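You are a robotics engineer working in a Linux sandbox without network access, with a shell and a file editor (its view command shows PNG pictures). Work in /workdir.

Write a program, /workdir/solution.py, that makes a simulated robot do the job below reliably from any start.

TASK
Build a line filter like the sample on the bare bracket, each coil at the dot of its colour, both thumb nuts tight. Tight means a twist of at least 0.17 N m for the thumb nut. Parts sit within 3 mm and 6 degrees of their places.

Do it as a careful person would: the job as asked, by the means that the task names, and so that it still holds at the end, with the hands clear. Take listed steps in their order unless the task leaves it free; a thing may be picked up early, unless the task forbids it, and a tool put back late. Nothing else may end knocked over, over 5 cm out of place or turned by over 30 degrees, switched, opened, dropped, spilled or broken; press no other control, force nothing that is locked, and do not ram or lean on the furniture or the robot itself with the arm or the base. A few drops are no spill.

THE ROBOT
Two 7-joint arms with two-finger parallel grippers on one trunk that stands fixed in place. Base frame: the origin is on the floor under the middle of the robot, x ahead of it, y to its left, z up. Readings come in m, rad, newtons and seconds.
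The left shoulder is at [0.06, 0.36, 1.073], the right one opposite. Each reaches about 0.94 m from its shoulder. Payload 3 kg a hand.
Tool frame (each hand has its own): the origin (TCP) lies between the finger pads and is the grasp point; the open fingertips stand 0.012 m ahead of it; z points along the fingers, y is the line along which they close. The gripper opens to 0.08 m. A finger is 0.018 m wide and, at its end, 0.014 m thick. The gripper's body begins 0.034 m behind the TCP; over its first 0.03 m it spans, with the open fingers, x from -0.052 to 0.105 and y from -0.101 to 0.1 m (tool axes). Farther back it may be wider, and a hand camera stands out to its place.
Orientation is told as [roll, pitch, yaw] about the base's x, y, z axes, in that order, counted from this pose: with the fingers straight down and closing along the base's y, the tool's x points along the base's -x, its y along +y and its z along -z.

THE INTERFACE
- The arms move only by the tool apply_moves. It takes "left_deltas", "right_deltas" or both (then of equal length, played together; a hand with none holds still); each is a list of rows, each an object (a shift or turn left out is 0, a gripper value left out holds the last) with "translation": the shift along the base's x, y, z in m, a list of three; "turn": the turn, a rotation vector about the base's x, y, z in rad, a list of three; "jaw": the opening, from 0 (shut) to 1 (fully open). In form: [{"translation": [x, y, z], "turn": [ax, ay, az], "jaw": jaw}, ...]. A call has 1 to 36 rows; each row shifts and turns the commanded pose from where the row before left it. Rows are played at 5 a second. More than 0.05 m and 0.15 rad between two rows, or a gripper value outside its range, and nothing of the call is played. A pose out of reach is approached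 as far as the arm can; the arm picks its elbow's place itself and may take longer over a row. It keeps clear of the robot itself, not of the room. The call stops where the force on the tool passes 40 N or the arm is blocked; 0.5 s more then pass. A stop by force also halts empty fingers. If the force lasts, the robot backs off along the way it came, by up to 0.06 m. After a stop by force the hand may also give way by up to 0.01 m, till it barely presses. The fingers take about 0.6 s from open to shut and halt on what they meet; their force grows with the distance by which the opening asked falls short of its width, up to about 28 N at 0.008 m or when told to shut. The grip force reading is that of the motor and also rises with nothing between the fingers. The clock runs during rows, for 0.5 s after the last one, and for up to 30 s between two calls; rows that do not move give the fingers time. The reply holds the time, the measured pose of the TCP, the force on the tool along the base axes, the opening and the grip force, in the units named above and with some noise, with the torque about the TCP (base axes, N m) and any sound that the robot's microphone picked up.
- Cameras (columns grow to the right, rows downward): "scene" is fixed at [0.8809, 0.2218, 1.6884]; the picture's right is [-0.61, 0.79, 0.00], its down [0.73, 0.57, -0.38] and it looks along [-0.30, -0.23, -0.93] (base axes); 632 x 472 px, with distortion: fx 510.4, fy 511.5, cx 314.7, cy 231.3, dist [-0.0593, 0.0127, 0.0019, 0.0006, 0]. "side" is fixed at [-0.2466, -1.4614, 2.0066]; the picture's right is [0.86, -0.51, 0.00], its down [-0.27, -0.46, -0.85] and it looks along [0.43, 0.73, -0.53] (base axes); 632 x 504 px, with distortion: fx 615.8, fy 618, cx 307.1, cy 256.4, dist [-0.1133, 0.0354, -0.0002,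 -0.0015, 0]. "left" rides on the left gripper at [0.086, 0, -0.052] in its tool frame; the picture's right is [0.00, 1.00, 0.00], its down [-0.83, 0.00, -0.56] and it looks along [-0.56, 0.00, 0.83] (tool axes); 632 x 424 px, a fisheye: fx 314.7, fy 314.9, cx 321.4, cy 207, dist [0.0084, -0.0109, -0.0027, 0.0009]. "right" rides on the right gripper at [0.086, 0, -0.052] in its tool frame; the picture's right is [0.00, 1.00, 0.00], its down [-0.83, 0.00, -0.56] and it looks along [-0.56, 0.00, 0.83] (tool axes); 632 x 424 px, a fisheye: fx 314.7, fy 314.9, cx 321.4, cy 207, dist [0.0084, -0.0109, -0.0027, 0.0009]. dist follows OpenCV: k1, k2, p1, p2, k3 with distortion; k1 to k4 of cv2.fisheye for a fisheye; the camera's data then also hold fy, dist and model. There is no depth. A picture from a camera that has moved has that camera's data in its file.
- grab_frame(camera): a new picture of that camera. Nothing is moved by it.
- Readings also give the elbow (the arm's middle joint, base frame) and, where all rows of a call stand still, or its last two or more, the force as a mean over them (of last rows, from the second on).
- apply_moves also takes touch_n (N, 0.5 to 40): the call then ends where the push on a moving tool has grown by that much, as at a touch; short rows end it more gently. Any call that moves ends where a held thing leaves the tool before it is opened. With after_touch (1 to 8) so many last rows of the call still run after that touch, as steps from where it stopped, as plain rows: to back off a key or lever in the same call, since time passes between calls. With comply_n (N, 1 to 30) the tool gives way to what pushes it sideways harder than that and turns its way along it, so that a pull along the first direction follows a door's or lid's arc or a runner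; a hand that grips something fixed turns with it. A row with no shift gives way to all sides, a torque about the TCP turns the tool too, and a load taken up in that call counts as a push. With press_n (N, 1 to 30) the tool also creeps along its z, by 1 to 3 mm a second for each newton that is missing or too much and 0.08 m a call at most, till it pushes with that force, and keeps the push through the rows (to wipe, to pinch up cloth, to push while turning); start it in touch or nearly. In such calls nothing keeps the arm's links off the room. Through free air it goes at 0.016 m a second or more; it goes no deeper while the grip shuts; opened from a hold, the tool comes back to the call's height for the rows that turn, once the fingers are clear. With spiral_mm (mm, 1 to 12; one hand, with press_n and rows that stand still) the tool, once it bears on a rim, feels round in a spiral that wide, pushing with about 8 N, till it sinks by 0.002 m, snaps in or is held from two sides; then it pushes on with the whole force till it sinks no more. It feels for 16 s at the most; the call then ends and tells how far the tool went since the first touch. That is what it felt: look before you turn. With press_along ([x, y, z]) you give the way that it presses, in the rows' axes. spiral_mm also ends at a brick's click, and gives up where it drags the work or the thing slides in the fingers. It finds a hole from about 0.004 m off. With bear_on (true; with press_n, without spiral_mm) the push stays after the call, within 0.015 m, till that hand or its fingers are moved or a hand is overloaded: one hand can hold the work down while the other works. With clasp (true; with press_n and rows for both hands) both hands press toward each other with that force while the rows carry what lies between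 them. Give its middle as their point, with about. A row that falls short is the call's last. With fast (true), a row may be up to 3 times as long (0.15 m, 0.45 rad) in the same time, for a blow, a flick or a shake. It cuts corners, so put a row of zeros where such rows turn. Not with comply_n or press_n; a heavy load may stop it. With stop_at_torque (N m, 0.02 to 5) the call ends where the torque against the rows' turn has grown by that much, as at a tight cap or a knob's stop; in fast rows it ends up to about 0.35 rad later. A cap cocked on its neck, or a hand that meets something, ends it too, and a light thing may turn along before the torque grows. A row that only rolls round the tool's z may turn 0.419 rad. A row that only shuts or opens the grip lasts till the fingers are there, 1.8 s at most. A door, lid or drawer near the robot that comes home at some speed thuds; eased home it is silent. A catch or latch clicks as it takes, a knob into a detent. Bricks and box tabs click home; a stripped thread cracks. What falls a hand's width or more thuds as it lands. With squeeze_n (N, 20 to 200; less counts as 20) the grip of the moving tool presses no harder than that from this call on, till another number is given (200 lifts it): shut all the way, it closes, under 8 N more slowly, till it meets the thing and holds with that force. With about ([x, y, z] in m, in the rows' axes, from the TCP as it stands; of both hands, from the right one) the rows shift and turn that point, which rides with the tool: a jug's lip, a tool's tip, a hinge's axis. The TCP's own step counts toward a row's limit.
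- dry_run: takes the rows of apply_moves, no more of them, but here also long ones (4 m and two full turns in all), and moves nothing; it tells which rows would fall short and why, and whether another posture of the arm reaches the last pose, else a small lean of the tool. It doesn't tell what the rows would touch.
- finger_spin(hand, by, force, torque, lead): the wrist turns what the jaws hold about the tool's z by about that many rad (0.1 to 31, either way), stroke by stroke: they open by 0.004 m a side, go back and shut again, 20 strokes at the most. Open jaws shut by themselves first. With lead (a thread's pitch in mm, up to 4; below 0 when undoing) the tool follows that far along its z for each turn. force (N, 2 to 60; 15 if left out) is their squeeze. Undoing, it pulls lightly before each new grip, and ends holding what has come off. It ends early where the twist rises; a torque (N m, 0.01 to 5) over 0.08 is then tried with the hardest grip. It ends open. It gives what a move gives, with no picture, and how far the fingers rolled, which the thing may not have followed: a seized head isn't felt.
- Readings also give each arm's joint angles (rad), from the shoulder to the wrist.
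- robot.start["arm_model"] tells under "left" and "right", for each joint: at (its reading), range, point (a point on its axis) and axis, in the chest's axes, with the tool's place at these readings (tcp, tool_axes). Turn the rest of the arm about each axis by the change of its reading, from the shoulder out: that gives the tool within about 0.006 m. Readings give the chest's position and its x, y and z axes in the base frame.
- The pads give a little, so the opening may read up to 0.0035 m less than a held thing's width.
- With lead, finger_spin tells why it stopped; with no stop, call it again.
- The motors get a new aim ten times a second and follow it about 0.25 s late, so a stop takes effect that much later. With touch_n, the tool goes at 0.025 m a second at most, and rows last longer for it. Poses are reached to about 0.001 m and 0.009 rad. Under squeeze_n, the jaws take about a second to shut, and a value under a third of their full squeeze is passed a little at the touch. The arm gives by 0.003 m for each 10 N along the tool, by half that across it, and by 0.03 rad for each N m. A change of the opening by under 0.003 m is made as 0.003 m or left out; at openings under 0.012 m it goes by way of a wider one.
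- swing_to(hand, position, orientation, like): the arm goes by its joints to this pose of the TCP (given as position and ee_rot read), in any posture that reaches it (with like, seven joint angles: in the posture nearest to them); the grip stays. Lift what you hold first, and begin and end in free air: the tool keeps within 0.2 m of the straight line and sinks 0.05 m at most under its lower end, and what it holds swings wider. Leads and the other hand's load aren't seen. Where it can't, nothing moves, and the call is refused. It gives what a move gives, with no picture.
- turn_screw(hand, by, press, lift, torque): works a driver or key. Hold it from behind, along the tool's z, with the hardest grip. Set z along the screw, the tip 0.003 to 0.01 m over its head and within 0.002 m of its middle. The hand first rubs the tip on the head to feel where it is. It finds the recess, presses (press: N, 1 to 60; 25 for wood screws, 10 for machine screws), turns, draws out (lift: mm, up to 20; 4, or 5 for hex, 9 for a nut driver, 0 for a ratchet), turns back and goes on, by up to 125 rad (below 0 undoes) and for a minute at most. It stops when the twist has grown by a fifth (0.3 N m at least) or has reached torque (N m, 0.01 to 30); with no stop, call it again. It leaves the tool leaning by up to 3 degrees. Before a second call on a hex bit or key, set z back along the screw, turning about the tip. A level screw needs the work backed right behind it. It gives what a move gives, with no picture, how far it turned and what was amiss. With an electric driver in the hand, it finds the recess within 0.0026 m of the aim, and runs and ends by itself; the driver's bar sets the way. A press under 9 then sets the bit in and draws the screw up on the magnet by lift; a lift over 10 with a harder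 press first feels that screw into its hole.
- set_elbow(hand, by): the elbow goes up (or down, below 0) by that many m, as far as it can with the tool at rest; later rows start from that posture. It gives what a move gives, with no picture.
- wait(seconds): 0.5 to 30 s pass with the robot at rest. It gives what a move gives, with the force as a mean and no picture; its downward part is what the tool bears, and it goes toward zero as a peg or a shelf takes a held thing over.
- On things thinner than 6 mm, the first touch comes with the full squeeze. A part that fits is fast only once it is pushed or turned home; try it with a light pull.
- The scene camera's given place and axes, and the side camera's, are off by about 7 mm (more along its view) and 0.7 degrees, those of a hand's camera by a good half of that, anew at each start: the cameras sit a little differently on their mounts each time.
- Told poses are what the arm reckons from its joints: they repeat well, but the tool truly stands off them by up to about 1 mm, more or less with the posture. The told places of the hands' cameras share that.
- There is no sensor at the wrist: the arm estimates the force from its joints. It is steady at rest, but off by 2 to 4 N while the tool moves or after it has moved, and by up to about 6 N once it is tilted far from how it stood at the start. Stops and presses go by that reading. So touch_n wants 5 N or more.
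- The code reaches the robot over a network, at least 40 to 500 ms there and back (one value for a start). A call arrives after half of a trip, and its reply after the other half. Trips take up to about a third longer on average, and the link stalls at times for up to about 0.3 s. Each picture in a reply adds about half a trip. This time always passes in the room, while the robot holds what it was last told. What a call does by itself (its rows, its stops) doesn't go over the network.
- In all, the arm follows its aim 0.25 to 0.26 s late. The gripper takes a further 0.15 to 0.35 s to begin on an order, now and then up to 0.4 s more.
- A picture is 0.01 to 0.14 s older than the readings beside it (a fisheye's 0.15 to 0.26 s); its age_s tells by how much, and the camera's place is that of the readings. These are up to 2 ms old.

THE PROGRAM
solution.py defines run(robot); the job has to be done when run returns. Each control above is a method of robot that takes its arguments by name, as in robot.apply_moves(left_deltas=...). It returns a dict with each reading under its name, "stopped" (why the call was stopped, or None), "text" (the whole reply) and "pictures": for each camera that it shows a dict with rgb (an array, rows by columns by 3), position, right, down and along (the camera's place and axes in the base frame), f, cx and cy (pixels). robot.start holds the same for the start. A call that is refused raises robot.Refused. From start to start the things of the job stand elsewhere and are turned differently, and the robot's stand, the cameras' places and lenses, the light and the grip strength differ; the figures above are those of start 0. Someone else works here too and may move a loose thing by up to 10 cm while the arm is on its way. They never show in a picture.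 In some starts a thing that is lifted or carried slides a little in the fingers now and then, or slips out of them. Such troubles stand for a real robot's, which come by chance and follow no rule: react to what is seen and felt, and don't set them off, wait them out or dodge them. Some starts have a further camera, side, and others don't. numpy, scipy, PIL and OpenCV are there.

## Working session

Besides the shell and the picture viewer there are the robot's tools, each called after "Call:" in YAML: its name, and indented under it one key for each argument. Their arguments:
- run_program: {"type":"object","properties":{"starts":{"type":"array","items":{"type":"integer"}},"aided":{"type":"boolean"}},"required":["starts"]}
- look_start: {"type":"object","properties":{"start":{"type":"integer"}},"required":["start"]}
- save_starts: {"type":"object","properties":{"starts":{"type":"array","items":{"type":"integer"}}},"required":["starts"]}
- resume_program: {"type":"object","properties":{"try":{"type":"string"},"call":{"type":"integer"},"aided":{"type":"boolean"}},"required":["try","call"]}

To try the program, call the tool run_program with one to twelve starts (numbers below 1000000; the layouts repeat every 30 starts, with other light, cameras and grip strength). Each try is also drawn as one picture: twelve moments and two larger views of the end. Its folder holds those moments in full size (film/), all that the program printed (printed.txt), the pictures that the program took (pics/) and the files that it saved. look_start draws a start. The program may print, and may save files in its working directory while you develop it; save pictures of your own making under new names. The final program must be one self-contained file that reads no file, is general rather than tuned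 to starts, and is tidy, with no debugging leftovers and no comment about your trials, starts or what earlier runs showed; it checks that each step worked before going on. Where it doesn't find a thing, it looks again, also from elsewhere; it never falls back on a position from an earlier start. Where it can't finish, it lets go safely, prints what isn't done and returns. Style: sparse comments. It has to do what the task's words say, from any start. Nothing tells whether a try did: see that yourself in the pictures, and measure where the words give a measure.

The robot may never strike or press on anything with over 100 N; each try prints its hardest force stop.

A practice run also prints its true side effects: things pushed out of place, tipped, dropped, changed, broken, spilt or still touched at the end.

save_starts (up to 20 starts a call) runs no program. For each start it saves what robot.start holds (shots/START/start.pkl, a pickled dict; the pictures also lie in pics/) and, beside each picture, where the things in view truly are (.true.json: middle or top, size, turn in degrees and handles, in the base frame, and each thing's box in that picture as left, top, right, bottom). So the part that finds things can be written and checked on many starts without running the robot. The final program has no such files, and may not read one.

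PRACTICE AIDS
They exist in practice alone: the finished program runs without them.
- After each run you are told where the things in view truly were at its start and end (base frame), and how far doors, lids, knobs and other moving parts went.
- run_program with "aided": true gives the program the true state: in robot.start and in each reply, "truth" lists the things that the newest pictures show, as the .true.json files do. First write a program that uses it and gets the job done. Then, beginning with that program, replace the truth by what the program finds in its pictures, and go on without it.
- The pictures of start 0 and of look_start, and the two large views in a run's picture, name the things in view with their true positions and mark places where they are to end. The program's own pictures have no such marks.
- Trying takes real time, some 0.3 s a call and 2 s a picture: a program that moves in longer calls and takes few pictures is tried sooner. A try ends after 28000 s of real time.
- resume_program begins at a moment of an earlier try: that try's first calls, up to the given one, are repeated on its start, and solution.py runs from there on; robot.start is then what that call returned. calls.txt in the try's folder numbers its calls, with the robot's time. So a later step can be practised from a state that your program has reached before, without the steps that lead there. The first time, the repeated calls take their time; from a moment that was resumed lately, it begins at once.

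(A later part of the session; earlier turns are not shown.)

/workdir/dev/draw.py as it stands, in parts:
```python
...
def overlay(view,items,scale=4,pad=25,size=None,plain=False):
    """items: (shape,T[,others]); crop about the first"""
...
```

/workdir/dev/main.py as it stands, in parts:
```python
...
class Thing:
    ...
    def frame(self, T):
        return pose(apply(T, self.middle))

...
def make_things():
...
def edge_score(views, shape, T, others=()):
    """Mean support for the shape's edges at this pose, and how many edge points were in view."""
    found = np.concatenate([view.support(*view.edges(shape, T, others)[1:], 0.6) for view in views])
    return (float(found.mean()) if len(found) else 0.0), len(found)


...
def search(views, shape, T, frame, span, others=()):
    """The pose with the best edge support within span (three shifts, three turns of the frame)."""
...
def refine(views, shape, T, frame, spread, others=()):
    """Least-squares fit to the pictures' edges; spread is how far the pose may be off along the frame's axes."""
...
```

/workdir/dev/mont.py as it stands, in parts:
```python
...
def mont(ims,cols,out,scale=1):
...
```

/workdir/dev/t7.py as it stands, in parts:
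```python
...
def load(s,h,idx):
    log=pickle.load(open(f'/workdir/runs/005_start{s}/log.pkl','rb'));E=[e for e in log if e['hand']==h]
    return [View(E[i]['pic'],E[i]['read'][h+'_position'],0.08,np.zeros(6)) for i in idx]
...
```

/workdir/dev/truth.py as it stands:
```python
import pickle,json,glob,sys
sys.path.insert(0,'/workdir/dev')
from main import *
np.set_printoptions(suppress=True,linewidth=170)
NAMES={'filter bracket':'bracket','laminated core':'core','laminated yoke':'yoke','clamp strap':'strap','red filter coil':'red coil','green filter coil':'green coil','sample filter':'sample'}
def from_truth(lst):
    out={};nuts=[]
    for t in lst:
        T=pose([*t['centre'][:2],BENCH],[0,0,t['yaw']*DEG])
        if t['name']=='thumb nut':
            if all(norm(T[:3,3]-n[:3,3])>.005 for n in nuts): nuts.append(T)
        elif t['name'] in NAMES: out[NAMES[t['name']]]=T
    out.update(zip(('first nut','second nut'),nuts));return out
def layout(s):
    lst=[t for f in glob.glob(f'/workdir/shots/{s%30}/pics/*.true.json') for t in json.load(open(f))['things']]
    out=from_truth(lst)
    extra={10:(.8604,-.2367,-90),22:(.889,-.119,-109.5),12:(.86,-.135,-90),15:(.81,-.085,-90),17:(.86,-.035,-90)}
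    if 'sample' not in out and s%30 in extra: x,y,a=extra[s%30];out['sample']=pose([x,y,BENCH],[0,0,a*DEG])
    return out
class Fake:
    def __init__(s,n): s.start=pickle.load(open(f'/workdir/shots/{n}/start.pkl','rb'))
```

Call:
run_program:
  starts: [10,13,22,17,25,27,6,8]
  aided: true

```text
start 10: the program ran to its end; ended at 1053 s after 554 calls; force stops 0; side effects: none; picture: runs/020_start10/film.png
truly, at the start (base frame, m): filter bracket middle [0.773, 0.008, 0.81], turned -83.0 degrees; laminated core middle [0.676, 0.201, 0.788], turned 84.0 degrees; laminated yoke middle [0.799, -0.119, 0.767], turned 142.0 degrees; clamp strap middle [0.755, 0.215, 0.764], turned -98.0 degrees; red filter coil middle [0.712, -0.118, 0.78], turned -71.0 degrees; green filter coil middle [0.834, 0.199, 0.78], turned -148.0 degrees; thumb nut middle [0.692, -0.209, 0.766], turned 20.0 degrees; thumb nut middle [0.879, -0.1, 0.766], turned -63.0 degrees; choke core middle [0.956, 0.103, 0.778], turned -125.0 degrees; copper coil middle [0.952, 0.09, 0.778], turned -125.0 degrees; copper coil middle [0.966, 0.111, 0.778], turned -125.0 degrees; copper coil middle [0.965, 0.021, 0.778], turned -70.0 degrees; steel yoke middle [0.981, 0.085, 0.778], turned -125.0 degrees; choke core middle [0.965, 0.008, 0.778], turned -70.0 degrees; copper coil middle [0.973, -0.002, 0.778], turned -70.0 degrees
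truly, at the end (base frame, m): filter bracket middle [0.773, 0.008, 0.81], turned -83.0 degrees; laminated core middle [0.773, 0.009, 0.804], turned 98.0 degrees; laminated yoke middle [0.799, -0.119, 0.767], turned 142.0 degrees; clamp strap middle [0.755, 0.215, 0.764], turned -98.0 degrees; red filter coil middle [0.77, 0.032, 0.81], turned -82.0 degrees; green filter coil middle [0.777, -0.015, 0.81], turned -82.0 degrees; thumb nut middle [0.692, -0.209, 0.766], turned 20.0 degrees; thumb nut middle [0.879, -0.1, 0.766], turned -63.0 degrees
the red coil does not go into its place; looking again
the red coil is not where it was; looking again
the green coil sits too askew in the fingers; looking again
the yoke is not where it was; looking again
the yoke is not where it was; looking again
no hand can get at the yoke; looking again
no hand can get at the yoke; looking again
no hand can get at the yoke; looking again
no hand can get at the yoke; looking again
no hand can get at the yoke; looking again
no hand can get at the yoke; looking again
no hand can get at the yoke; looking again
Not mounted: yoke, strap, first nut, second nut

start 13: the program ran to its end; ended at 1265 s after 526 calls; force stops 0; side effects: none; picture: runs/020_start13/film.png
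truly, at the start (base frame, m): filter bracket middle [0.72, 0.21, 0.81], turned 68.0 degrees; laminated core middle [0.884, 0.12, 0.788], turned -89.0 degrees; laminated yoke middle [0.756, -0.098, 0.767], turned 65.0 degrees; clamp strap middle [0.865, 0.233, 0.764], turned -75.0 degrees; red filter coil middle [0.682, 0.062, 0.78], turned -54.0 degrees; green filter coil middle [0.824, 0.342, 0.78], turned 60.0 degrees; thumb nut middle [0.674, -0.003, 0.766], turned -117.0 degrees; thumb nut middle [0.761, -0.02, 0.766], turned -46.0 degrees; sample filter middle [0.86, -0.035, 0.827], turned -90.0 degrees
truly, at the end (base frame, m): filter bracket middle [0.722, 0.209, 0.81], turned 63.0 degrees; laminated core middle [0.721, 0.209, 0.804], turned 63.0 degrees; laminated yoke middle [0.722, 0.209, 0.839], turned -116.0 degrees; clamp strap middle [0.722, 0.208, 0.845], turned -116.0 degrees; red filter coil middle [0.71, 0.188, 0.81], turned -117.0 degrees; green filter coil middle [0.732, 0.231, 0.81], turned -117.0 degrees; thumb nut middle [0.745, 0.255, 0.856], turned -94.0 degrees; thumb nut middle [0.699, 0.164, 0.856], turned 81.0 degrees
the left hand did not get through; looking again
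the fingers got no good hold on the green coil; looking again
the left hand did not get through; looking again
something is in the way of the left hand; looking again
The filter is built and both nuts are tight.

start 22: the program ran to its end; ended at 983 s after 410 calls; force stops 0; side effects: none; picture: runs/020_start22/film.png
truly, at the start (base frame, m): filter bracket middle [0.747, 0.044, 0.81], turned 95.0 degrees; laminated core middle [0.732, 0.312, 0.788], turned -72.0 degrees; laminated yoke middle [0.765, -0.243, 0.767], turned 177.0 degrees; clamp strap middle [0.884, 0.028, 0.764], turned -173.0 degrees; red filter coil middle [0.755, -0.09, 0.78], turned -90.0 degrees; green filter coil middle [0.779, 0.196, 0.78], turned 3.0 degrees; thumb nut middle [0.722, -0.141, 0.766], turned -117.0 degrees; thumb nut middle [0.791, -0.18, 0.766], turned -7.0 degrees
truly, at the end (base frame, m): filter bracket middle [0.745, 0.044, 0.81], turned 96.0 degrees; laminated core middle [0.745, 0.044, 0.804], turned -85.0 degrees; laminated yoke middle [0.746, 0.044, 0.839], turned -84.0 degrees; clamp strap middle [0.745, 0.044, 0.845], turned 96.0 degrees; red filter coil middle [0.747, 0.02, 0.81], turned -85.0 degrees; green filter coil middle [0.743, 0.068, 0.81], turned -85.0 degrees; thumb nut middle [0.75, -0.007, 0.856], turned -109.0 degrees; thumb nut middle [0.74, 0.095, 0.856], turned -109.0 degrees
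the green coil is not where it was; looking again
The filter is built and both nuts are tight.

start 17: the program ran to its end; ended at 930 s after 441 calls; force stops 0; side effects: none; picture: runs/020_start17/film.png
truly, at the start (base frame, m): filter bracket middle [0.719, 0.228, 0.81], turned -84.0 degrees; laminated core middle [0.703, 0.383, 0.788], turned 107.0 degrees; laminated yoke middle [0.695, -0.089, 0.767], turned 95.0 degrees; clamp strap middle [0.864, 0.187, 0.764], turned 75.0 degrees; red filter coil middle [0.684, 0.095, 0.78], turned -65.0 degrees; green filter coil middle [0.815, 0.295, 0.78], turned -83.0 degrees; thumb nut middle [0.786, 0.114, 0.766], turned -115.0 degrees; thumb nut middle [0.749, 0.028, 0.766], turned -79.0 degrees
truly, at the end (base frame, m): filter bracket middle [0.719, 0.227, 0.81], turned -86.0 degrees; laminated core middle [0.719, 0.227, 0.804], turned 94.0 degrees; laminated yoke middle [0.72, 0.228, 0.839], turned 94.0 degrees; clamp strap middle [0.719, 0.228, 0.845], turned 94.0 degrees; red filter coil middle [0.717, 0.251, 0.81], turned -86.0 degrees; green filter coil middle [0.721, 0.203, 0.81], turned 94.0 degrees; thumb nut middle [0.722, 0.176, 0.856], turned -98.0 degrees; thumb nut middle [0.715, 0.278, 0.856], turned -157.0 degrees
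the green coil slipped out of the fingers; looking again
The filter is built and both nuts are tight.

start 25: the program ran to its end; ended at 1108 s after 503 calls; force stops 0; side effects: none; picture: runs/020_start25/film.png
truly, at the start (base frame, m): filter bracket middle [0.729, 0.111, 0.81], turned 81.0 degrees; laminated core middle [0.693, 0.287, 0.788], turned -147.0 degrees; laminated yoke middle [0.829, 0.187, 0.767], turned -109.0 degrees; clamp strap middle [0.856, 0.062, 0.764], turned 96.0 degrees; red filter coil middle [0.736, -0.029, 0.78], turned -21.0 degrees; green filter coil middle [0.768, 0.265, 0.78], turned 128.0 degrees; thumb nut middle [0.724, -0.112, 0.766], turned -52.0 degrees; thumb nut middle [0.743, -0.196, 0.766], turned 156.0 degrees; sample filter middle [0.851, -0.164, 0.827], turned -97.0 degrees
truly, at the end (base frame, m): filter bracket middle [0.728, 0.11, 0.81], turned 80.0 degrees; laminated core middle [0.728, 0.11, 0.804], turned -101.0 degrees; laminated yoke middle [0.728, 0.111, 0.839], turned -100.0 degrees; clamp strap middle [0.728, 0.11, 0.845], turned 80.0 degrees; red filter coil middle [0.724, 0.087, 0.81], turned -101.0 degrees; green filter coil middle [0.733, 0.134, 0.81], turned 79.0 degrees; thumb nut middle [0.719, 0.06, 0.856], turned 36.0 degrees; thumb nut middle [0.737, 0.16, 0.856], turned 115.0 degrees
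the red coil slipped out of the fingers; looking again
the strap slipped out of the fingers; looking again
the first nut slipped out of the fingers; looking again
The filter is built and both nuts are tight.

start 27: the program ran to its end; ended at 997 s after 465 calls; force stops 0; side effects: none; picture: runs/020_start27/film.png
truly, at the start (base frame, m): filter bracket middle [0.675, 0.115, 0.81], turned -3.0 degrees; laminated core middle [0.69, 0.224, 0.788], turned 147.0 degrees; laminated yoke middle [0.84, -0.006, 0.767], turned -90.0 degrees; clamp strap middle [0.809, 0.208, 0.764], turned 112.0 degrees; red filter coil middle [0.629, 0.019, 0.78], turned 32.0 degrees; green filter coil middle [0.697, 0.336, 0.78], turned 172.0 degrees; thumb nut middle [0.692, -0.111, 0.766], turned 180.0 degrees; thumb nut middle [0.712, -0.156, 0.766], turned -165.0 degrees; sample filter middle [0.81, -0.135, 0.827], turned -90.0 degrees
truly, at the end (base frame, m): filter bracket middle [0.675, 0.115, 0.81], turned -4.0 degrees; laminated core middle [0.675, 0.115, 0.804], turned 176.0 degrees; laminated yoke middle [0.675, 0.115, 0.839], turned -4.0 degrees; clamp strap middle [0.674, 0.115, 0.845], turned -4.0 degrees; red filter coil middle [0.651, 0.116, 0.81], turned -4.0 degrees; green filter coil middle [0.699, 0.114, 0.81], turned -4.0 degrees; thumb nut middle [0.624, 0.119, 0.856], turned -155.0 degrees; thumb nut middle [0.725, 0.112, 0.856], turned -12.0 degrees
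something is in the way of the left hand; looking again
The filter is built and both nuts are tight.

start 6: the program ran to its end; ended at 1095 s after 483 calls; force stops 0; side effects: none; picture: runs/020_start6/film.png
truly, at the start (base frame, m): filter bracket middle [0.677, 0.154, 0.81], turned -89.0 degrees; laminated core middle [0.638, 0.32, 0.788], turned 74.0 degrees; laminated yoke middle [0.806, -0.003, 0.767], turned 119.0 degrees; clamp strap middle [0.801, 0.149, 0.764], turned -90.0 degrees; red filter coil middle [0.656, -0.017, 0.78], turned -110.0 degrees; green filter coil middle [0.708, 0.301, 0.78], turned 9.0 degrees; thumb nut middle [0.619, -0.087, 0.766], turned -129.0 degrees; thumb nut middle [0.733, -0.063, 0.766], turned 75.0 degrees; sample filter middle [0.813, -0.17, 0.827], turned -89.0 degrees
truly, at the end (base frame, m): filter bracket middle [0.676, 0.154, 0.81], turned -90.0 degrees; laminated core middle [0.676, 0.153, 0.804], turned 90.0 degrees; laminated yoke middle [0.676, 0.154, 0.839], turned 90.0 degrees; clamp strap middle [0.677, 0.154, 0.845], turned -90.0 degrees; red filter coil middle [0.676, 0.177, 0.81], turned -90.0 degrees; green filter coil middle [0.677, 0.129, 0.81], turned 90.0 degrees; thumb nut middle [0.676, 0.205, 0.856], turned 128.0 degrees; thumb nut middle [0.677, 0.103, 0.856], turned 25.0 degrees
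the red coil slipped out of the fingers; looking again
the red coil is not where it was; looking again
the first nut slipped out of the fingers; looking again
The filter is built and both nuts are tight.

start 8: the program ran to its end; ended at 922 s after 383 calls; force stops 0; side effects: none; picture: runs/020_start8/film.png
truly, at the start (base frame, m): filter bracket middle [0.716, 0.156, 0.81], turned -73.0 degrees; laminated core middle [0.69, 0.32, 0.788], turned -116.0 degrees; laminated yoke middle [0.758, -0.103, 0.767], turned -22.0 degrees; clamp strap middle [0.828, 0.107, 0.764], turned 101.0 degrees; red filter coil middle [0.687, 0.012, 0.78], turned -87.0 degrees; green filter coil middle [0.86, 0.371, 0.78], turned 62.0 degrees; thumb nut middle [0.71, -0.045, 0.766], turned 36.0 degrees; thumb nut middle [0.748, 0.003, 0.766], turned -168.0 degrees; sample filter middle [0.864, -0.101, 0.827], turned -90.0 degrees
truly, at the end (base frame, m): filter bracket middle [0.715, 0.156, 0.81], turned -74.0 degrees; laminated core middle [0.715, 0.155, 0.804], turned -74.0 degrees; laminated yoke middle [0.716, 0.155, 0.839], turned -74.0 degrees; clamp strap middle [0.716, 0.156, 0.845], turned 106.0 degrees; red filter coil middle [0.708, 0.178, 0.81], turned -74.0 degrees; green filter coil middle [0.721, 0.132, 0.81], turned -74.0 degrees; thumb nut middle [0.701, 0.205, 0.856], turned 113.0 degrees; thumb nut middle [0.729, 0.107, 0.856], turned -69.0 degrees
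The filter is built and both nuts are tight.
```

```bash
cd /workdir; grep -v "feel_in free\|lower free" runs/020_start10/trace.txt | cut -c1-260 | sed 's/np.float64//g' | head -90
```

```text
[26 44s] LOCATE True 25s cpu [(True, (0.7597)), (True, (0.7599))] -1.0 sample:[861, -236, 760] bracket:[774, 8, 760] red coil:[712, -119, 760] green coil:[834, 199, 760] first nut:[692, -210, 760] second nut:[879, -101, 760] core:[676, 201,
[26 44s] PICK core left cost 0.7 at [22.  0. 52.] w 0.022 lean 0 tilt 0 open 34 from [0.676 0.201 0.76 ]
[29 79s]   #8 refit core True [-0.3 -0.2  0.1][-0.   0.   0.1] [  0.79 176.  ] 
[34 86s]   gap 0.0219
[37 91s]   #9 load [ 0.3 -0.3 -0.1] [0.2 0.4 0.1] [ 0.73 76.  ]
[37 91s]   #9 refit bracket True [-1.1 -0.2  0.2][-0. -0.  0.] [  0.73 382.  ] 
[50 106s]   #10 refit bracket True [-0.  -0.1  0.1][-0. -0. -0.] [  0.76 344.  ] 
[50 106s]   #10 refit core True [ 0.6  0.2 -0. ][ 0.  -0.  -0.1] [  0.65 244.  ] inB [-0.6 -0.2 16. ][  0.    0.  179.9]
[50 106s] PICK red coil left cost 3.4 at [ 0.  0. 40.] w 0.04 lean 0 tilt 8 open 58 from [ 0.712 -0.119  0.76 ]
[53 117s]   #11 refit red coil True [ 1.  -0.1 -0.1][ 0. -0.  0.] [  0.83 143.  ] 
[58 124s]   gap 0.0406
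[61 128s]   #12 load [-0.6  0.3 -0.2] [ 0.1 -0.4 -0.2] [  0.6 128. ]
[61 128s]   #12 refit bracket True [ 0.3 -0.4 -0.1][-0. -0.  0.] [  0.77 367.  ] 
[61 128s]   #12 refit core True [-0.1 -0.1  0. ][ 0.  -0.  -0.1] [  0.58 272.  ] inB [-0.5 -0.1 16. ][  0.    0.  179.8]
[70 140s]     feel_in stop [ 0.5 -0.1 43.9]
[74 144s]     feel_in stop [ 0.7 -0.2 43.7]
[77 147s]   #13 load [-0.1 -0.1  0. ] [ 0.2  0.1 -0.1] [  0.59 128.  ]
[77 147s]   #13 refit bracket True [ 0.1  0.1 -0.1][ 0.   0.  -0.1] [  0.77 369.  ] 
[77 147s]   #13 refit core True [0.1 0.1 0. ][ 0. -0.  0.] [  0.57 270.  ] inB [-0.6 -0.2 16. ][  0.    0.  179.9]
[84 156s]     feel_in stop [ 0.7 -0.  43.8]
[89 162s]     feel_in stop [ 1.4 -0.4 43.5]
[93 166s]     feel_in stop [ 1.4  0.5 43.8]
[96 169s]     feel_in stop [ 0.2  0.2 43.4]
[102 175s]     feel_in stop [ 0.3 -0.3 43.8]
[105 178s]   #14 load [-0.1 -0.1  0.2] [ 0.3 -0.2 -0.2] [  0.62 128.  ]
[105 178s]   #14 refit bracket True [-0.3  0.4 -0.1][0.  0.  0.1] [  0.77 361.  ] 
[105 178s]   #14 refit core True [-0.1  0.   0.1][ 0.  -0.  -0.2] [  0.57 267.  ] inB [-0.5 -0.2 16.1][  0.    0.  179.7]
[111 187s]     feel_in stop [ 0.7 -0.2 43.2]
[116 192s]     feel_in stop [ 1.4 -0.4 43.4]
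[120 196s]     feel_in stop [ 1.5  0.9 43.4]
[128 204s]     feel_in stop [ 0.7  0.6 43.4]
[132 209s]     feel_in stop [ 0.3  0.9 43.4]
[137 214s]     feel_in stop [-0.2  0.  43.5]
[143 220s]     feel_in stop [-0.2 -1.1 43.4]
[150 228s]     feel_in stop [ 0.8 -1.3 43.2]
[157 235s]     feel_in stop [ 1.4 -0.8 43.3]
[157 235s] TROUBLE the red coil does not go into its place
[158 236s] SETDOWN red coil [676.  40. 760.][ -0.  -0. 143.] lean 1
[161 243s]     set_down stop [ 0.1 -0.5  2.2]
[191 296s] LOCATE True 2s cpu [(True, (0.7597)), (True, (0.7599))] -1.0 sample:[861, -236, 760] bracket:[774, 8, 760] red coil:[673, 38, 760] green coil:[835, 199, 760] first nut:[692, -210, 760] second nut:[879, -101, 760] strap:[755, 215,
[191 296s] PICK red coil left cost 0.0 at [ 0.  0. 40.] w 0.04 lean 0 tilt 0 open 52 from [0.673 0.038 0.76 ]
[194 312s]   #23 refit red coil False [-0.  0.  0.][-0. -0.  0.] [  0.03 141.  ] 
[194 312s]   #23 refit red coil False [-0.  0.  0.][-0. -0.  0.] [  0.03 141.  ] 
[194 312s] TROUBLE the red coil is not where it was
[224 367s] LOCATE True 4s cpu [(True, (0.7597)), (True, (0.7599))] -1.0 sample:[861, -236, 759] bracket:[774, 8, 760] red coil:[674, 135, 760] green coil:[835, 199, 759] first nut:[692, -210, 760] second nut:[879, -101, 759] strap:[755, 215
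[224 367s] PICK red coil left cost 0.0 at [-0.  0. 40.] w 0.04 lean 0 tilt 0 open 52 from [0.674 0.135 0.76 ]
[227 386s]   #32 refit red coil True [0.1 0.1 0.2][0.  0.  0.1] [  0.78 141.  ] 
[232 393s]   gap 0.0397
[235 397s]   #33 load [-0.  -0.1 -0.4] [-0.  -0.2  0.1] [  0.81 118.  ]
[235 397s]   #33 refit bracket True [-1.1 -0.7  0.4][-0.  0.  0.] [  0.75 367.  ] 
[235 397s]   #33 refit core True [-0.  -0.1  0. ][ 0. -0.  0.] [  0.56 270.  ] inB [-0.5 -0.1 16.1][  0.    0.  179.7]
[249 417s]   #34 refit bracket True [ 0.2  0.2 -0. ][-0.  -0.  -0.1] [  0.76 313.  ] 
[249 417s]   #34 refit red coil True [0.9 0.  0.2][-0.  0.  0.] [  0.79 106.  ] inB [-25.4   0.   30.3][  0.    0.  179.8]
[249 417s] PICK green coil left cost 0.7 at [-12.   0.  36.] w 0.04 lean 0 tilt 0 open 52 from [0.835 0.199 0.759]
[252 427s]   #35 refit green coil True [-0.2  0.   0.6][0.  0.  0.4] [  0.67 141.  ] 
[257 434s]   gap 0.0398
[260 440s]   #36 load [-2.1  0.1 -0.3] [-0.2 -2.   0.1] [ 0.85 74.  ]
[260 440s]   #36 refit bracket True [-0.2 -0.1 -0.3][-0.   0.   0.2] [  0.8 298. ] 
[260 440s]   #36 refit core True [-0.3  0.5 -0. ][0.  0.  1.1] [  0.6 186. ] inB [-0.2 -0.6 16.1][  -0.    -0.  -179.2]
[260 440s] TROUBLE the green coil sits too askew in the fingers
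[261 442s] SETDOWN green coil [704. -44. 760.][0.  0.  9.1] lean 2
[264 449s]     set_down free [0.8 0.3 0.6]
[294 503s] LOCATE True 2s cpu [(True, (0.7597)), (True, (0.7599))] -1.0 sample:[861, -237, 760] bracket:[774, 8, 760] green coil:[703, -45, 760] first nut:[692, -210, 760] second nut:[879, -101, 759] strap:[755, 215, 759] yoke:[799, -120, 7
[294 503s] PICK green coil right cost 0.0 at [ 0.  0. 40.] w 0.04 lean 0 tilt 0 open 52 from [ 0.703 -0.045  0.76 ]
[297 520s]   #45 refit green coil True [ 0.3 -0.1  0.2][-0.  0.  0.] [  0.93 141.  ] 
[302 528s]   gap 0.0398
[305 532s]   #46 load [ 0.2 -0.2 -0.2] [ 0.2  0.2 -0.2] [  0.79 117.  ]
[305 532s]   #46 refit bracket True [0.1 0.1 0. ][-0.   0.   0.1] [  0.75 313.  ] 
[305 532s]   #46 refit core True [ 0.  -0.1 -0.1][ 0.   0.  -0.3] [  0.47 203.  ] inB [-0.3 -0.5 16. ][  -0.    -0.  -179.5]
[316 551s]   #47 refit bracket True [-0.1 -0.1  0.1][0.  0.  0.1] [  0.75 244.  ] 
[316 551s]   #47 refit green coil True [-0.6 -0.4  0.1][-0.  -0.  -0.3] [ 0.81 93.  ] inB [24.3  0.2 30. ][  -0.     0.  -179.8]
[316 551s] PICK yoke right cost 3.4 at [-18.  -0.  15.] w 0.022 lean 10 tilt 0 open 80 from [ 0.799 -0.12   0.76 ]
[320 566s]   #48 refit yoke False [-0.  0.  0.][0. 0. 0.] [  0.27 147.  ] 
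[320 566s]   #48 refit yoke False [-0.  0.  0.][0. 0. 0.] [  0.27 147.  ] 
[320 566s] TROUBLE the yoke is not where it was
[350 618s] LOCATE True 1s cpu [(True, (0.7597)), (True, (0.7599))] -1.0 sample:[861, -237, 759] bracket:[774, 8, 760] first nut:[692, -210, 760] second nut:[879, -101, 759] strap:[755, 215, 759] yoke:[799, -121, 760]
[350 618s] PICK yoke right cost 3.4 at [-18.  -0.  15.] w 0.022 lean 10 tilt 0 open 80 from [ 0.799 -0.121  0.76 ]
[354 634s]   #57 refit yoke False [-0.  0.  0.][-0.  0. -0.] [  0.3 147. ] 
[354 634s]   #57 refit yoke False [-0.  0.  0.][-0.  0. -0.] [  0.3 147. ] 
[354 634s] TROUBLE the yoke is not where it was
[384 688s] LOCATE True 8s cpu [(True, (0.7597)), (True, (0.7599))] -1.0 sample:[861, -237, 759] bracket:[774, 8, 760] first nut:[692, -210, 760] second nut:[880, -101, 759] strap:[755, 215, 759] yoke:[926, -94, 760]
[384 688s] TROUBLE no hand can get at the yoke
[412 748s] LOCATE True 7s cpu [(True, (0.7597)), (True, (0.7599))] -1.0 sample:[861, -236, 759] bracket:[774, 8, 760] first nut:[692, -210, 760] second nut:[880, -101, 759] strap:[755, 215, 759] yoke:[926, -94, 760]
[412 748s] TROUBLE no hand can get at the yoke
[440 807s] LOCATE True 8s cpu [(True, (0.7597)), (True, (0.7599))] -1.0 sample:[861, -237, 759] bracket:[774, 8, 760] first nut:[692, -210, 760] second nut:[880, -101, 759] strap:[755, 215, 759] yoke:[926, -94, 760]
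[440 807s] TROUBLE no hand can get at the yoke
[468 867s] LOCATE True 9s cpu [(True, (0.7597)), (True, (0.7599))] -1.0 sample:[861, -237, 759] bracket:[774, 8, 760] first nut:[692, -210, 760] second nut:[880, -101, 759] strap:[755, 215, 759] yoke:[925, -94, 760]
[468 867s] TROUBLE no hand can get at the yoke
[496 930s] LOCATE True 5s cpu [(True, (0.7597)), (True, (0.7599))] -1.0 sample:[861, -237, 759] bracket:[774, 8, 760] first nut:[692, -210, 760] second nut:[880, -101, 759] strap:[755, 215, 759] yoke:[926, -94, 760]
[496 930s] TROUBLE no hand can get at the yoke
```

```bash
cd /workdir/dev; cat sh.py draw.py; python3 sh.py 020_start10 12,14,36,48 2 1.0
```

```text
import sys;from draw import *;from mont import mont
d=pickle.load(open(f'/workdir/runs/{sys.argv[1]}/log.pkl','rb'));log=d['log']
if len(sys.argv)==2: print([(i,e['tag']) for i,e in enumerate(log)]);sys.exit()
crop=eval(sys.argv[5]) if len(sys.argv)>5 else (0,0,632,424);ims=[]
for i in eval(sys.argv[2]):
    im=np.ascontiguousarray(log[i]['view'].rgb[::-1,::-1,::-1][crop[1]:crop[3],crop[0]:crop[2]])
    im=cv2.resize(im,None,fx=float(sys.argv[4]),fy=float(sys.argv[4]),interpolation=cv2.INTER_CUBIC)
    cv2.putText(im,f"{i} {log[i]['tag']}",(3,12),0,0.45,(255,0,255),1); ims.append(im)
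mont(ims,int(sys.argv[3]),'v.png')
from truth import *
def overlay(view,items,scale=4,pad=25,size=None,plain=False):
    """items: (shape,T[,others]); crop about the first"""
    allp=[view.edges(*it)[1] for it in items]
    c=view.project(apply(items[0][1],items[0][0].skin))
    lo=c.min(0)-pad;hi=c.max(0)+pad
    if size is not None: m=(lo+hi)/2;lo=m-size/2;hi=m+size/2
    lo=np.floor(lo);w,h=(hi-lo).astype(int)
    M=np.array([[scale,0,-lo[0]*scale+(scale-1)/2],[0,scale,-lo[1]*scale+(scale-1)/2]],float)
    im=cv2.warpAffine(np.ascontiguousarray(view.rgb[...,::-1]),M,(int(w*scale),int(h*scale)),flags=cv2.INTER_CUBIC)
    if not plain:
      for k,p in enumerate(allp):
        for q in p:
            u=(q-lo)*scale+(scale-1)/2
            cv2.circle(im,(int(u[0]*16),int(u[1]*16)),14,[(255,0,255),(255,255,0),(0,255,0),(0,0,255)][k%4],-1,cv2.LINE_AA,4)
    return np.ascontiguousarray(im[::-1,::-1])
```

View /workdir/dev/v.png

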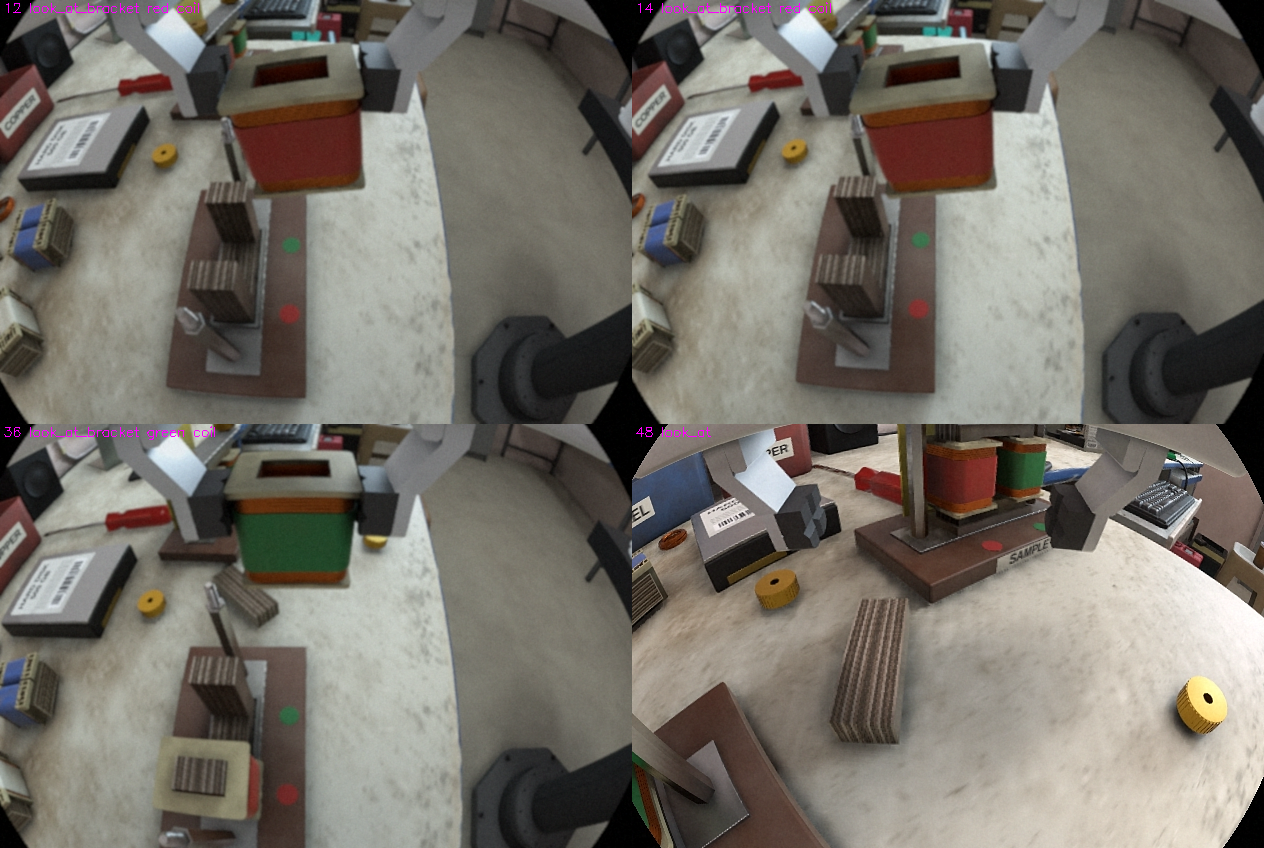

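```bash
cd /workdir/dev; cat > t21.py <<'E'
from draw import *;from mont import mont
d=pickle.load(open('/workdir/runs/020_start10/log.pkl','rb'));log=d['log'];th=make_things();ims=[]
for i in (48,57):
    e=log[i];v=e['view'];y=th['yoke'];T=e['W']['yoke'];print(T.round(3),d['mounts'],v.tool.round(3))
    ims.append(overlay(v,[(y.shape,T)],3,size=200))
    T2=search([v],y.shape,T,y.frame(T),[5*MM,5*MM,0,0,0,.08]);print(edge_score([v],y.shape,T2),(T2-T)[:3,3])
    T3=refine([v],y.shape,T2,y.frame(T2),[2*MM,2*MM,.35*MM,1e-4,1e-4,.03]);print(edge_score([v],y.shape,T3),(T3-T)[:3,3])
    ims.append(overlay(v,[(y.shape,T3)],3,size=200))
mont(ims,2,'v.png')
E
python3 t21.py
```

```text
[[-0.783 -0.622 -0.     0.799]
 [ 0.622 -0.783 -0.    -0.12 ]
 [ 0.    -0.     1.     0.76 ]
 [ 0.     0.     0.     1.   ]] {'left': (array([-0.0049651 , -0.00208984,  0.00479514, -0.00337674, -0.00025726,  0.00218617]), np.float64(0.7597109142805843)), 'right': (array([-0.00282484, -0.0004482 , -0.00102982,  0.00177461, -0.001321  , -0.006555  ]), np.float64(0.7598615328649095))} [[-0.768  0.624  0.142  0.798]
 [ 0.615  0.781 -0.106 -0.149]
 [-0.178  0.006 -0.984  0.823]
 [ 0.     0.     0.     1.   ]]
(0.43290860551549065, 147) [0.00285714 0.00410156 0.        ]
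(0.44153739848719376, 147) [ 0.00297411  0.00401832 -0.00008101]
[[-0.782 -0.624 -0.     0.799]
 [ 0.624 -0.782 -0.    -0.121]
 [ 0.    -0.     1.     0.76 ]
 [ 0.     0.     0.     1.   ]] {'left': (array([-0.0049651 , -0.00208984,  0.00479514, -0.00337674, -0.00025726,  0.00218617]), np.float64(0.7597109142805843)), 'right': (array([-0.00282484, -0.0004482 , -0.00102982,  0.00177461, -0.001321  , -0.006555  ]), np.float64(0.7598615328649095))} [[-0.766  0.629  0.135  0.799]
 [ 0.619  0.778 -0.108 -0.15 ]
 [-0.172  0.001 -0.985  0.825]
 [ 0.     0.     0.     1.   ]]
(0.3893584364612199, 147) [0.00408383 0.00578125 0.        ]
(0.4083484228116245, 147) [0.00407124 0.00596755 0.00004397]
```

View /workdir/dev/v.png

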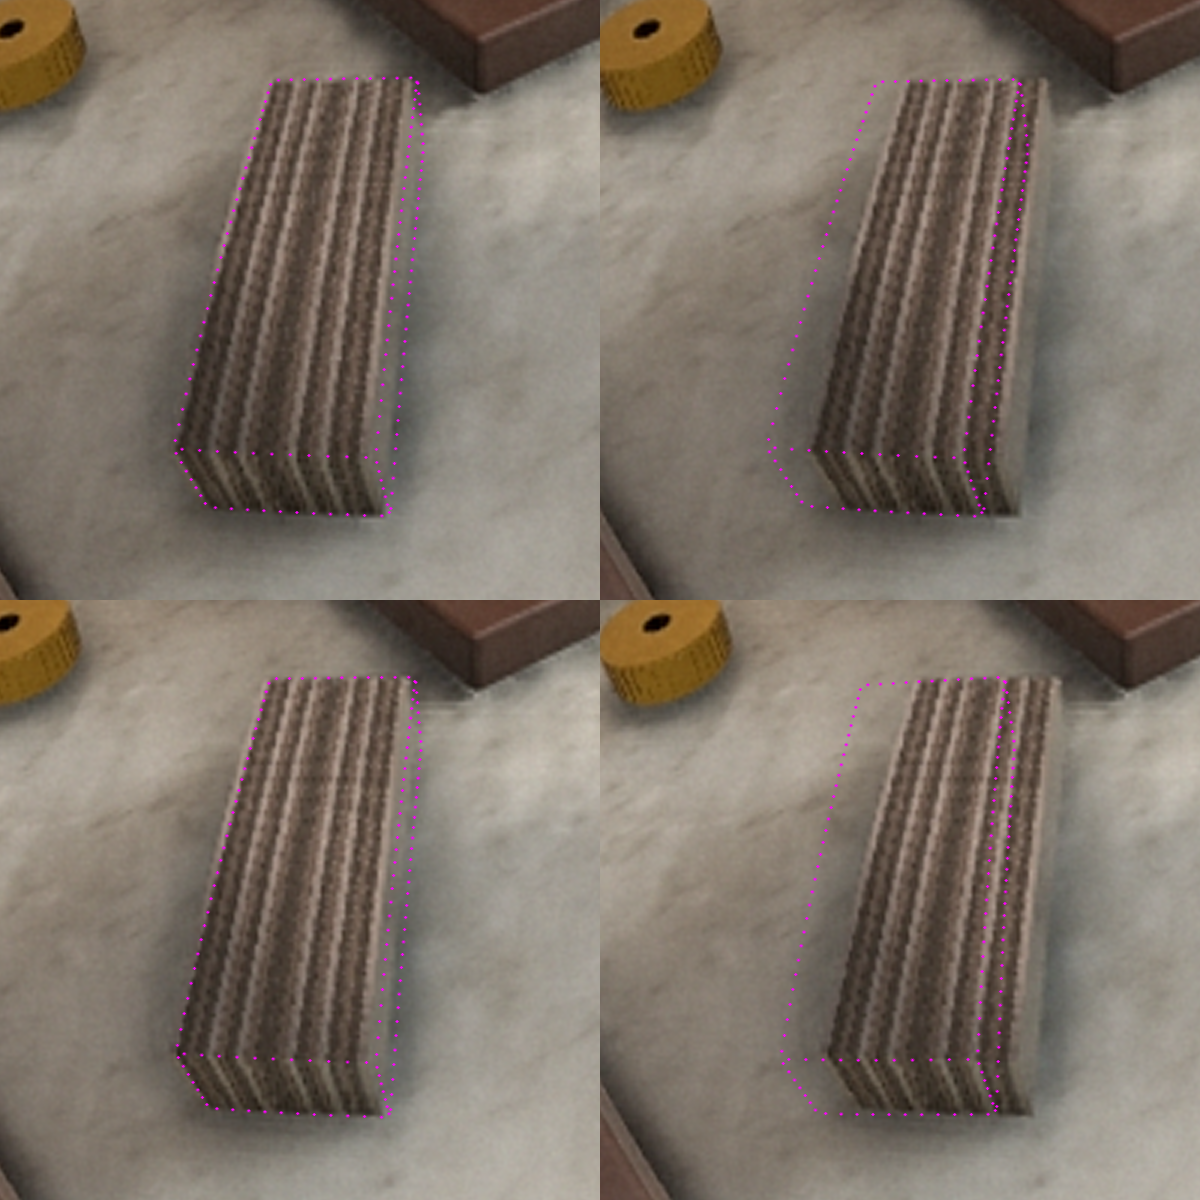

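```bash
cd /workdir/dev; cat > su.py <<'E'
import sys,re,glob
for d in sys.argv[1:]:
  for f in sorted(glob.glob(f'/workdir/runs/{d}*/trace.txt' if '_' not in d else f'/workdir/runs/{d}/trace.txt')):
    print('==',f.split('/')[-2]);out='';stops=0
    for l in open(f):
        m=re.match(r'\[(\d+) (\d+)s\] +(.*)',l)
        if not m: continue
        n,t,s=m.groups()
        if s.startswith('PICK'):
            g=re.match(r'PICK (.*) (left|right) cost (\S+) at \[(.*?)\] w (\S+) lean (\S+) tilt (\S+) open (\S+)',s).groups()
            out+=f'\n[{n}] {g[0]} {g[1][0]} c{g[2]}'+(f' at{"".join(g[3].replace(".",",").split())} w{float(g[4])*1e3:.0f} L{g[5]} T{g[6]} o{g[7]}' if float(g[2])>1.5 else '')
        elif s.startswith('feel_in stop'): out+='.'
        elif s.startswith('lower'): out+=' IN' if abs(float(s.strip(']').split()[-1]))<2 else ' low!'
        elif s.startswith('TWIST'): out+=' tw'+s.split()[1][1:4]
        elif s.startswith('TROUBLE'): out+=f' [{n}]!!'+s[8:]
        elif s.startswith('SETDOWN'): out+=' SETDOWN'
        elif s.startswith('DRAG'): out+=f'\n[{n}] '+s
        elif s.startswith('LOCATE'):
            if 'False' in s[:14] or 'up[' in s or 'None' in s: out+=' {'+s[:12]+' '+' '.join(re.findall(r'\w+:None|\w+:\[[^\]]*\]up\[[^\]]*\]',s))+'}'
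        elif 'refit' in s and 'False' in s: out+=' '+s.split()[0]+'F'
        elif ' load ' in s:
            v=[float(x) for x in re.findall(r'-?\d+\.\d*',s)]
            if max(map(abs,v[:3]))>1.5 or max(map(abs,v[3:6]))>1.5 or v[6]<.5: out+=f' {s.split()[0]}load{v[:7]}'.replace(', ',',')
        elif s.startswith('STOP') and 'twist' not in s and 'left the tool' not in s: out+=' STOP('+s[17:70]+')'
    print(out.strip())
E
python3 su.py 020_start13 020_start22 020_start17 020_start25 020_start27 020_start6 020_start8
```

```text
== 020_start13
[26] core l c7.2 at22,0,52, w22 L0 T20 o48 [34]!!the left hand did not get through SETDOWN
[68] core l c1.4 IN
[95] red coil l c1.4 IN
[122] green coil l c0.0 [129]!!the fingers got no good hold on the green coil
[159] green coil l c3.5 at-12,0,36, w40 L0 T8 o58 [167]!!the left hand did not get through SETDOWN
[201] green coil l c0.0 IN
[227] yoke l c4.3 at0,-0,14, w22 L5 T4 o80 [231]!!something is in the way of the left hand
[261] yoke r c0.0 SETDOWN
[274] yoke l c0.2 IN
[298] strap l c5.1 at50,-0,14, w29 L0 T0 o41 IN
[326] first nut l c1.2 IN tw.48 tw.44
[424] second nut l c0.4 IN tw.64 tw.43
== 020_start22
[26] strap l c7.6 at-26,0,16, w29 L25 T0 o80 SETDOWN
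[41] core l c0.7 IN
[64] red coil r c0.0 IN
[88] green coil l c0.4 #15F #15F [92]!!the green coil is not where it was
[122] green coil l c0.8 IN
[148] yoke r c0.0 IN
[171] strap l c0.3 IN
[194] first nut r c0.4 IN tw.48 tw.44
[295] second nut r c0.8 SETDOWN
[308] second nut l c1.0 IN tw.27 tw.37
== 020_start17
[26] strap l c3.2 at0,-0,14, w29 L0 T2 o80 SETDOWN
[40] core l c0.7 IN
[64] red coil l c1.2 IN
[91] green coil l c0.1 SETDOWN
[104] green coil l c0.3 [113]!!the green coil slipped out of the fingers
[143] green coil l c0.1 IN
[166] yoke l c0.2 IN
[191] strap l c0.3 #32load[-3.9,-0.2,0.7,0.0,0.6,0.2,0.68] IN
[213] first nut l c0.4..... IN tw.43 tw.42
[341] second nut l c2.6 at-0,0,14, w24 L0 T0 o80 IN tw.45 tw.34
== 020_start25
[26] strap l c6.7 at50,-0,16, w29 L20 T4 o44 SETDOWN
[40] core l c0.8 IN
[63] red coil l c0.8 [72]!!the red coil slipped out of the fingers
[102] red coil r c0.5 SETDOWN
[115] red coil l c0.0 IN
[141] green coil l c0.0 IN
[163] yoke l c0.6 IN
[186] strap l c0.3 [194]!!the strap slipped out of the fingers
[224] strap l c0.3 IN
[251] first nut r c0.4 [261]!!the first nut slipped out of the fingers
[291] first nut r c0.4 IN tw.40 tw.39
[391] second nut r c0.4 SETDOWN
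[404] second nut l c0.9 IN tw.33 tw.23
== 020_start27
[26] core l c0.7 IN
[51] red coil l c0.4 IN
[74] green coil l c0.0 IN
[97] yoke l c6.3 at18,0,16, w22 L25 T4 o80 [103]!!something is in the way of the left hand
[133] yoke l c5.5 at18,0,15, w22 L15 T8 o40 IN
[156] strap l c0.3 IN
[181] first nut r c0.4..... IN tw.30 tw.35
[311] second nut r c0.4 SETDOWN
[324] second nut l c0.7..... IN tw.42 tw.34
== 020_start6
[26] strap l c0.3 SETDOWN
[40] core l c0.7 IN
[64] red coil l c0.6 [73]!!the red coil slipped out of the fingers
[103] red coil r c0.9 SETDOWN
[117] red coil l c0.0 #22F #22F [121]!!the red coil is not where it was
[151] red coil l c0.0 IN
[174] green coil l c0.5 IN
[201] yoke l c2.1 at18,-0,15, w22 L10 T0 o34 IN
[224] strap l c0.3 #41load[-0.2,0.0,4.2,-0.0,-0.8,-0.2,0.65] IN
[247] first nut r c0.4 [257]!!the first nut slipped out of the fingers
[287] first nut r c0.4 IN tw.30 tw.29
[384] second nut l c0.4 IN tw.38 tw.30
== 020_start8
[26] strap l c4.8 at50,-0,14, w29 L5 T0 o41 SETDOWN
[40] core l c0.7 IN
[65] red coil l c0.4 IN
[91] green coil l c0.8 IN
[116] yoke l c2.0 at-0,-0,15, w22 L15 T0 o34 IN
[139] strap l c0.3 IN
[161] first nut l c0.4.. IN tw.41 tw.25
[274] second nut l c0.9. IN tw.42 tw.46
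```

```bash
cd /workdir; sed 's/np.float64//g' runs/020_start13/trace.txt | cut -c1-250 | awk 'NR<=10 || (/\[1[2-7][0-9] / && !/feel_in|lower/) || /\[2[23][0-9] /'; echo; grep -n "\[\(9[7-9]\|10[0-9]\|13[0-9]\) " runs/020_start27/trace.txt | cut -c1-220; cd dev; python3 sh.py 020_start13
```

```text
[26 54s] LOCATE True 24s cpu [(True, (0.7599)), (True, (0.7594))] -1.0 sample:[860, -35, 760] bracket:[720, 211, 760] red coil:[681, 62, 760] green coil:[823, 343, 760] first nut:[760, -20, 760] second nut:[674, -3, 760] core:[884, 121, 760] strap:[8
[26 54s] PICK core left cost 7.2 at [22.  0. 52.] w 0.022 lean 0 tilt 20 open 48 from [0.884 0.121 0.76 ]
[29 89s]   #8 refit core True [-0.7  0.1 -0.1][ 0.  -0.  -0.1] [  0.67 277.  ] 
[34 98s] TROUBLE the left hand did not get through
[35 100s] SETDOWN core [816. 180. 760.][ 0.  -0.  90.7] lean 0
[38 107s]     set_down stop [ 0.6 -0.5  0.6]
[68 171s] LOCATE True 3s cpu [(True, (0.7599)), (True, (0.7594))] -1.0 sample:[860, -35, 760] bracket:[720, 211, 760] red coil:[681, 62, 760] green coil:[824, 343, 760] first nut:[760, -20, 760] second nut:[674, -3, 760] core:[817, 179, 760] strap:[8
[68 171s] PICK core left cost 1.4 at [23.  0. 52.] w 0.022 lean 0 tilt 0 open 34 from [0.817 0.179 0.76 ]
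[71 182s]   #17 refit core True [-0.5  0.1 -0. ][-0.  -0.   0.2] [  0.63 206.  ] 
[76 191s]   gap 0.0218
[122 269s]   #22 refit bracket True [ 0.  -0.2  0. ][-0.  0. -0.] [  0.78 185.  ] 
[122 269s]   #22 refit red coil True [-0.1  0.2 -0. ][-0.  -0.  -0.3] [  0.79 111.  ] inB [-24.5   0.7  30. ][0.  0.  0.6]
[122 269s] PICK green coil left cost 0.0 at [ 0.  0. 40.] w 0.04 lean 0 tilt 0 open 52 from [0.824 0.343 0.76 ]
[125 275s]   #23 refit green coil True [-0.7 -0.2  0.1][0.  0.  0.4] [  0.81 141.  ] 
[129 282s] TROUBLE the fingers got no good hold on the green coil
[159 345s] LOCATE True 4s cpu [(True, (0.7599)), (True, (0.7594))] -1.0 sample:[860, -35, 760] bracket:[720, 211, 760] green coil:[887, 370, 760] first nut:[760, -20, 759] second nut:[674, -3, 760] strap:[866, 234, 760] yoke:[755, -98, 760]
[159 345s] PICK green coil left cost 3.5 at [-12.   0.  36.] w 0.04 lean 0 tilt 8 open 58 from [0.887 0.37  0.76 ]
[162 361s]   #32 refit green coil True [-0.4 -0.1  0.1][0.  0.  0.4] [  0.67 143.  ] 
[167 370s] TROUBLE the left hand did not get through
[168 372s] SETDOWN green coil [816. 376. 760.][-0.   0.  65.2] lean 0
[171 379s]     set_down free [ 0.8 -0.9 -1. ]
[221 482s]     feel_in free [ 0.3  0.  37.9]
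[222 487s]     lower free [0.  0.  0.3]
[227 493s]   #43 refit bracket True [ 0.1 -0.   0.1][ 0. -0.  0.] [  0.77 247.  ] 
[227 493s]   #43 refit green coil True [-0.6  0.2  0.3][ 0.  -0.  -0.3] [  0.82 104.  ] inB [24.6  0.2 30.4][  0.   -0.  179.9]
[227 493s] PICK yoke left cost 4.3 at [ 0. -0. 14.] w 0.022 lean 5 tilt 4 open 80 from [ 0.755 -0.098  0.76 ]
[230 502s]   #44 refit yoke True [ 0.4 -0.3  0.2][-0.  -0.   0.1] [  0.72 147.  ] 
[231 503s] TROUBLE something is in the way of the left hand

32:[97 194s]   #16 refit bracket True [-0.2 -0.1  0.1][ 0.  -0.   0.1] [  0.75 242.  ] 
33:[97 194s]   #16 refit green coil True [0.6 0.5 0.1][-0.   0.  -0.4] [ 0.87 94.  ] inB [24.8  0.2 30. ][ 0.  -0.  -0.1]
34:[97 194s] PICK yoke left cost 6.3 at [18.  0. 16.] w 0.022 lean 25 tilt 4 open 80 from [ 0.84  -0.006  0.76 ]
35:[100 205s]   #17 refit yoke True [ 0.1 -0.2 -0.5][-0.  -0.   0.1] [  0.55 147.  ] 
36:[103 209s] TROUBLE something is in the way of the left hand
37:[133 264s] LOCATE True 4s cpu [(True, np.float64(0.7599)), (True, np.float64(0.7607))] -1.0 sample:[810, -135, 761] bracket:[675, 114, 760] first nut:[692, -111, 760] second nut:[713, -156, 760] strap:[809, 208, 760] 
38:[133 264s] PICK yoke left cost 5.5 at [18.  0. 15.] w 0.022 lean 15 tilt 8 open 40 from [0.854 0.083 0.76 ]
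39:[137 280s]   #26 refit yoke True [-0.7  0.2 -0.1][ 0.  -0.  -0.1] [  0.57 111.  ] 
[(0, 'survey '), (1, 'survey '), (2, 'survey '), (3, 'survey '), (4, 'survey '), (5, 'survey '), (6, 'survey '), (7, 'survey '), (8, 'look_at '), (9, 'survey '), (10, 'survey '), (11, 'survey '), (12, 'survey '), (13, 'survey '), (14, 'survey '), (15, 'survey '), (16, 'survey '), (17, 'look_at '), (18, 'look_at_bracket core'), (19, 'look_at_bracket '), (20, 'look_at '), (21, 'look_at_bracket red coil'), (22, 'look_at_bracket '), (23, 'look_at '), (24, 'survey '), (25, 'survey '), (26, 'survey '), (27, 'survey '), (28, 'survey '), (29, 'survey '), (30, 'survey '), (31, 'survey '), (32, 'look_at '), (33, 'survey '), (34, 'survey '), (35, 'survey '), (36, 'survey '), (37, 'survey '), (38, 'survey '), (39, 'survey '), (40, 'survey '), (41, 'look_at '), (42, 'look_at_bracket green coil'), (43, 'look_at_bracket '), (44, 'look_at '), (45, 'survey '), (46, 'survey '), (47, 'survey '), (48, 'survey '), (49, 'survey '), (50, 'survey '), (51, 'survey '), (52, 'survey '), (53, 'look_at '), (54, 'look_at '), (55, 'look_at_bracket yoke'), (56, 'look_at_bracket '), (57, 'look_at '), (58, 'look_at_bracket strap'), (59, 'look_at_bracket '), (60, 'look_at '), (61, 'look_at_bracket first nut'), (62, 'centre_on '), (63, 'centre_on '), (64, 'centre_on '), (65, 'centre_on '), (66, 'centre_on '), (67, 'centre_on '), (68, 'look_at '), (69, 'look_at_bracket second nut'), (70, 'centre_on '), (71, 'centre_on '), (72, 'centre_on '), (73, 'centre_on '), (74, 'centre_on '), (75, 'centre_on ')]
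```

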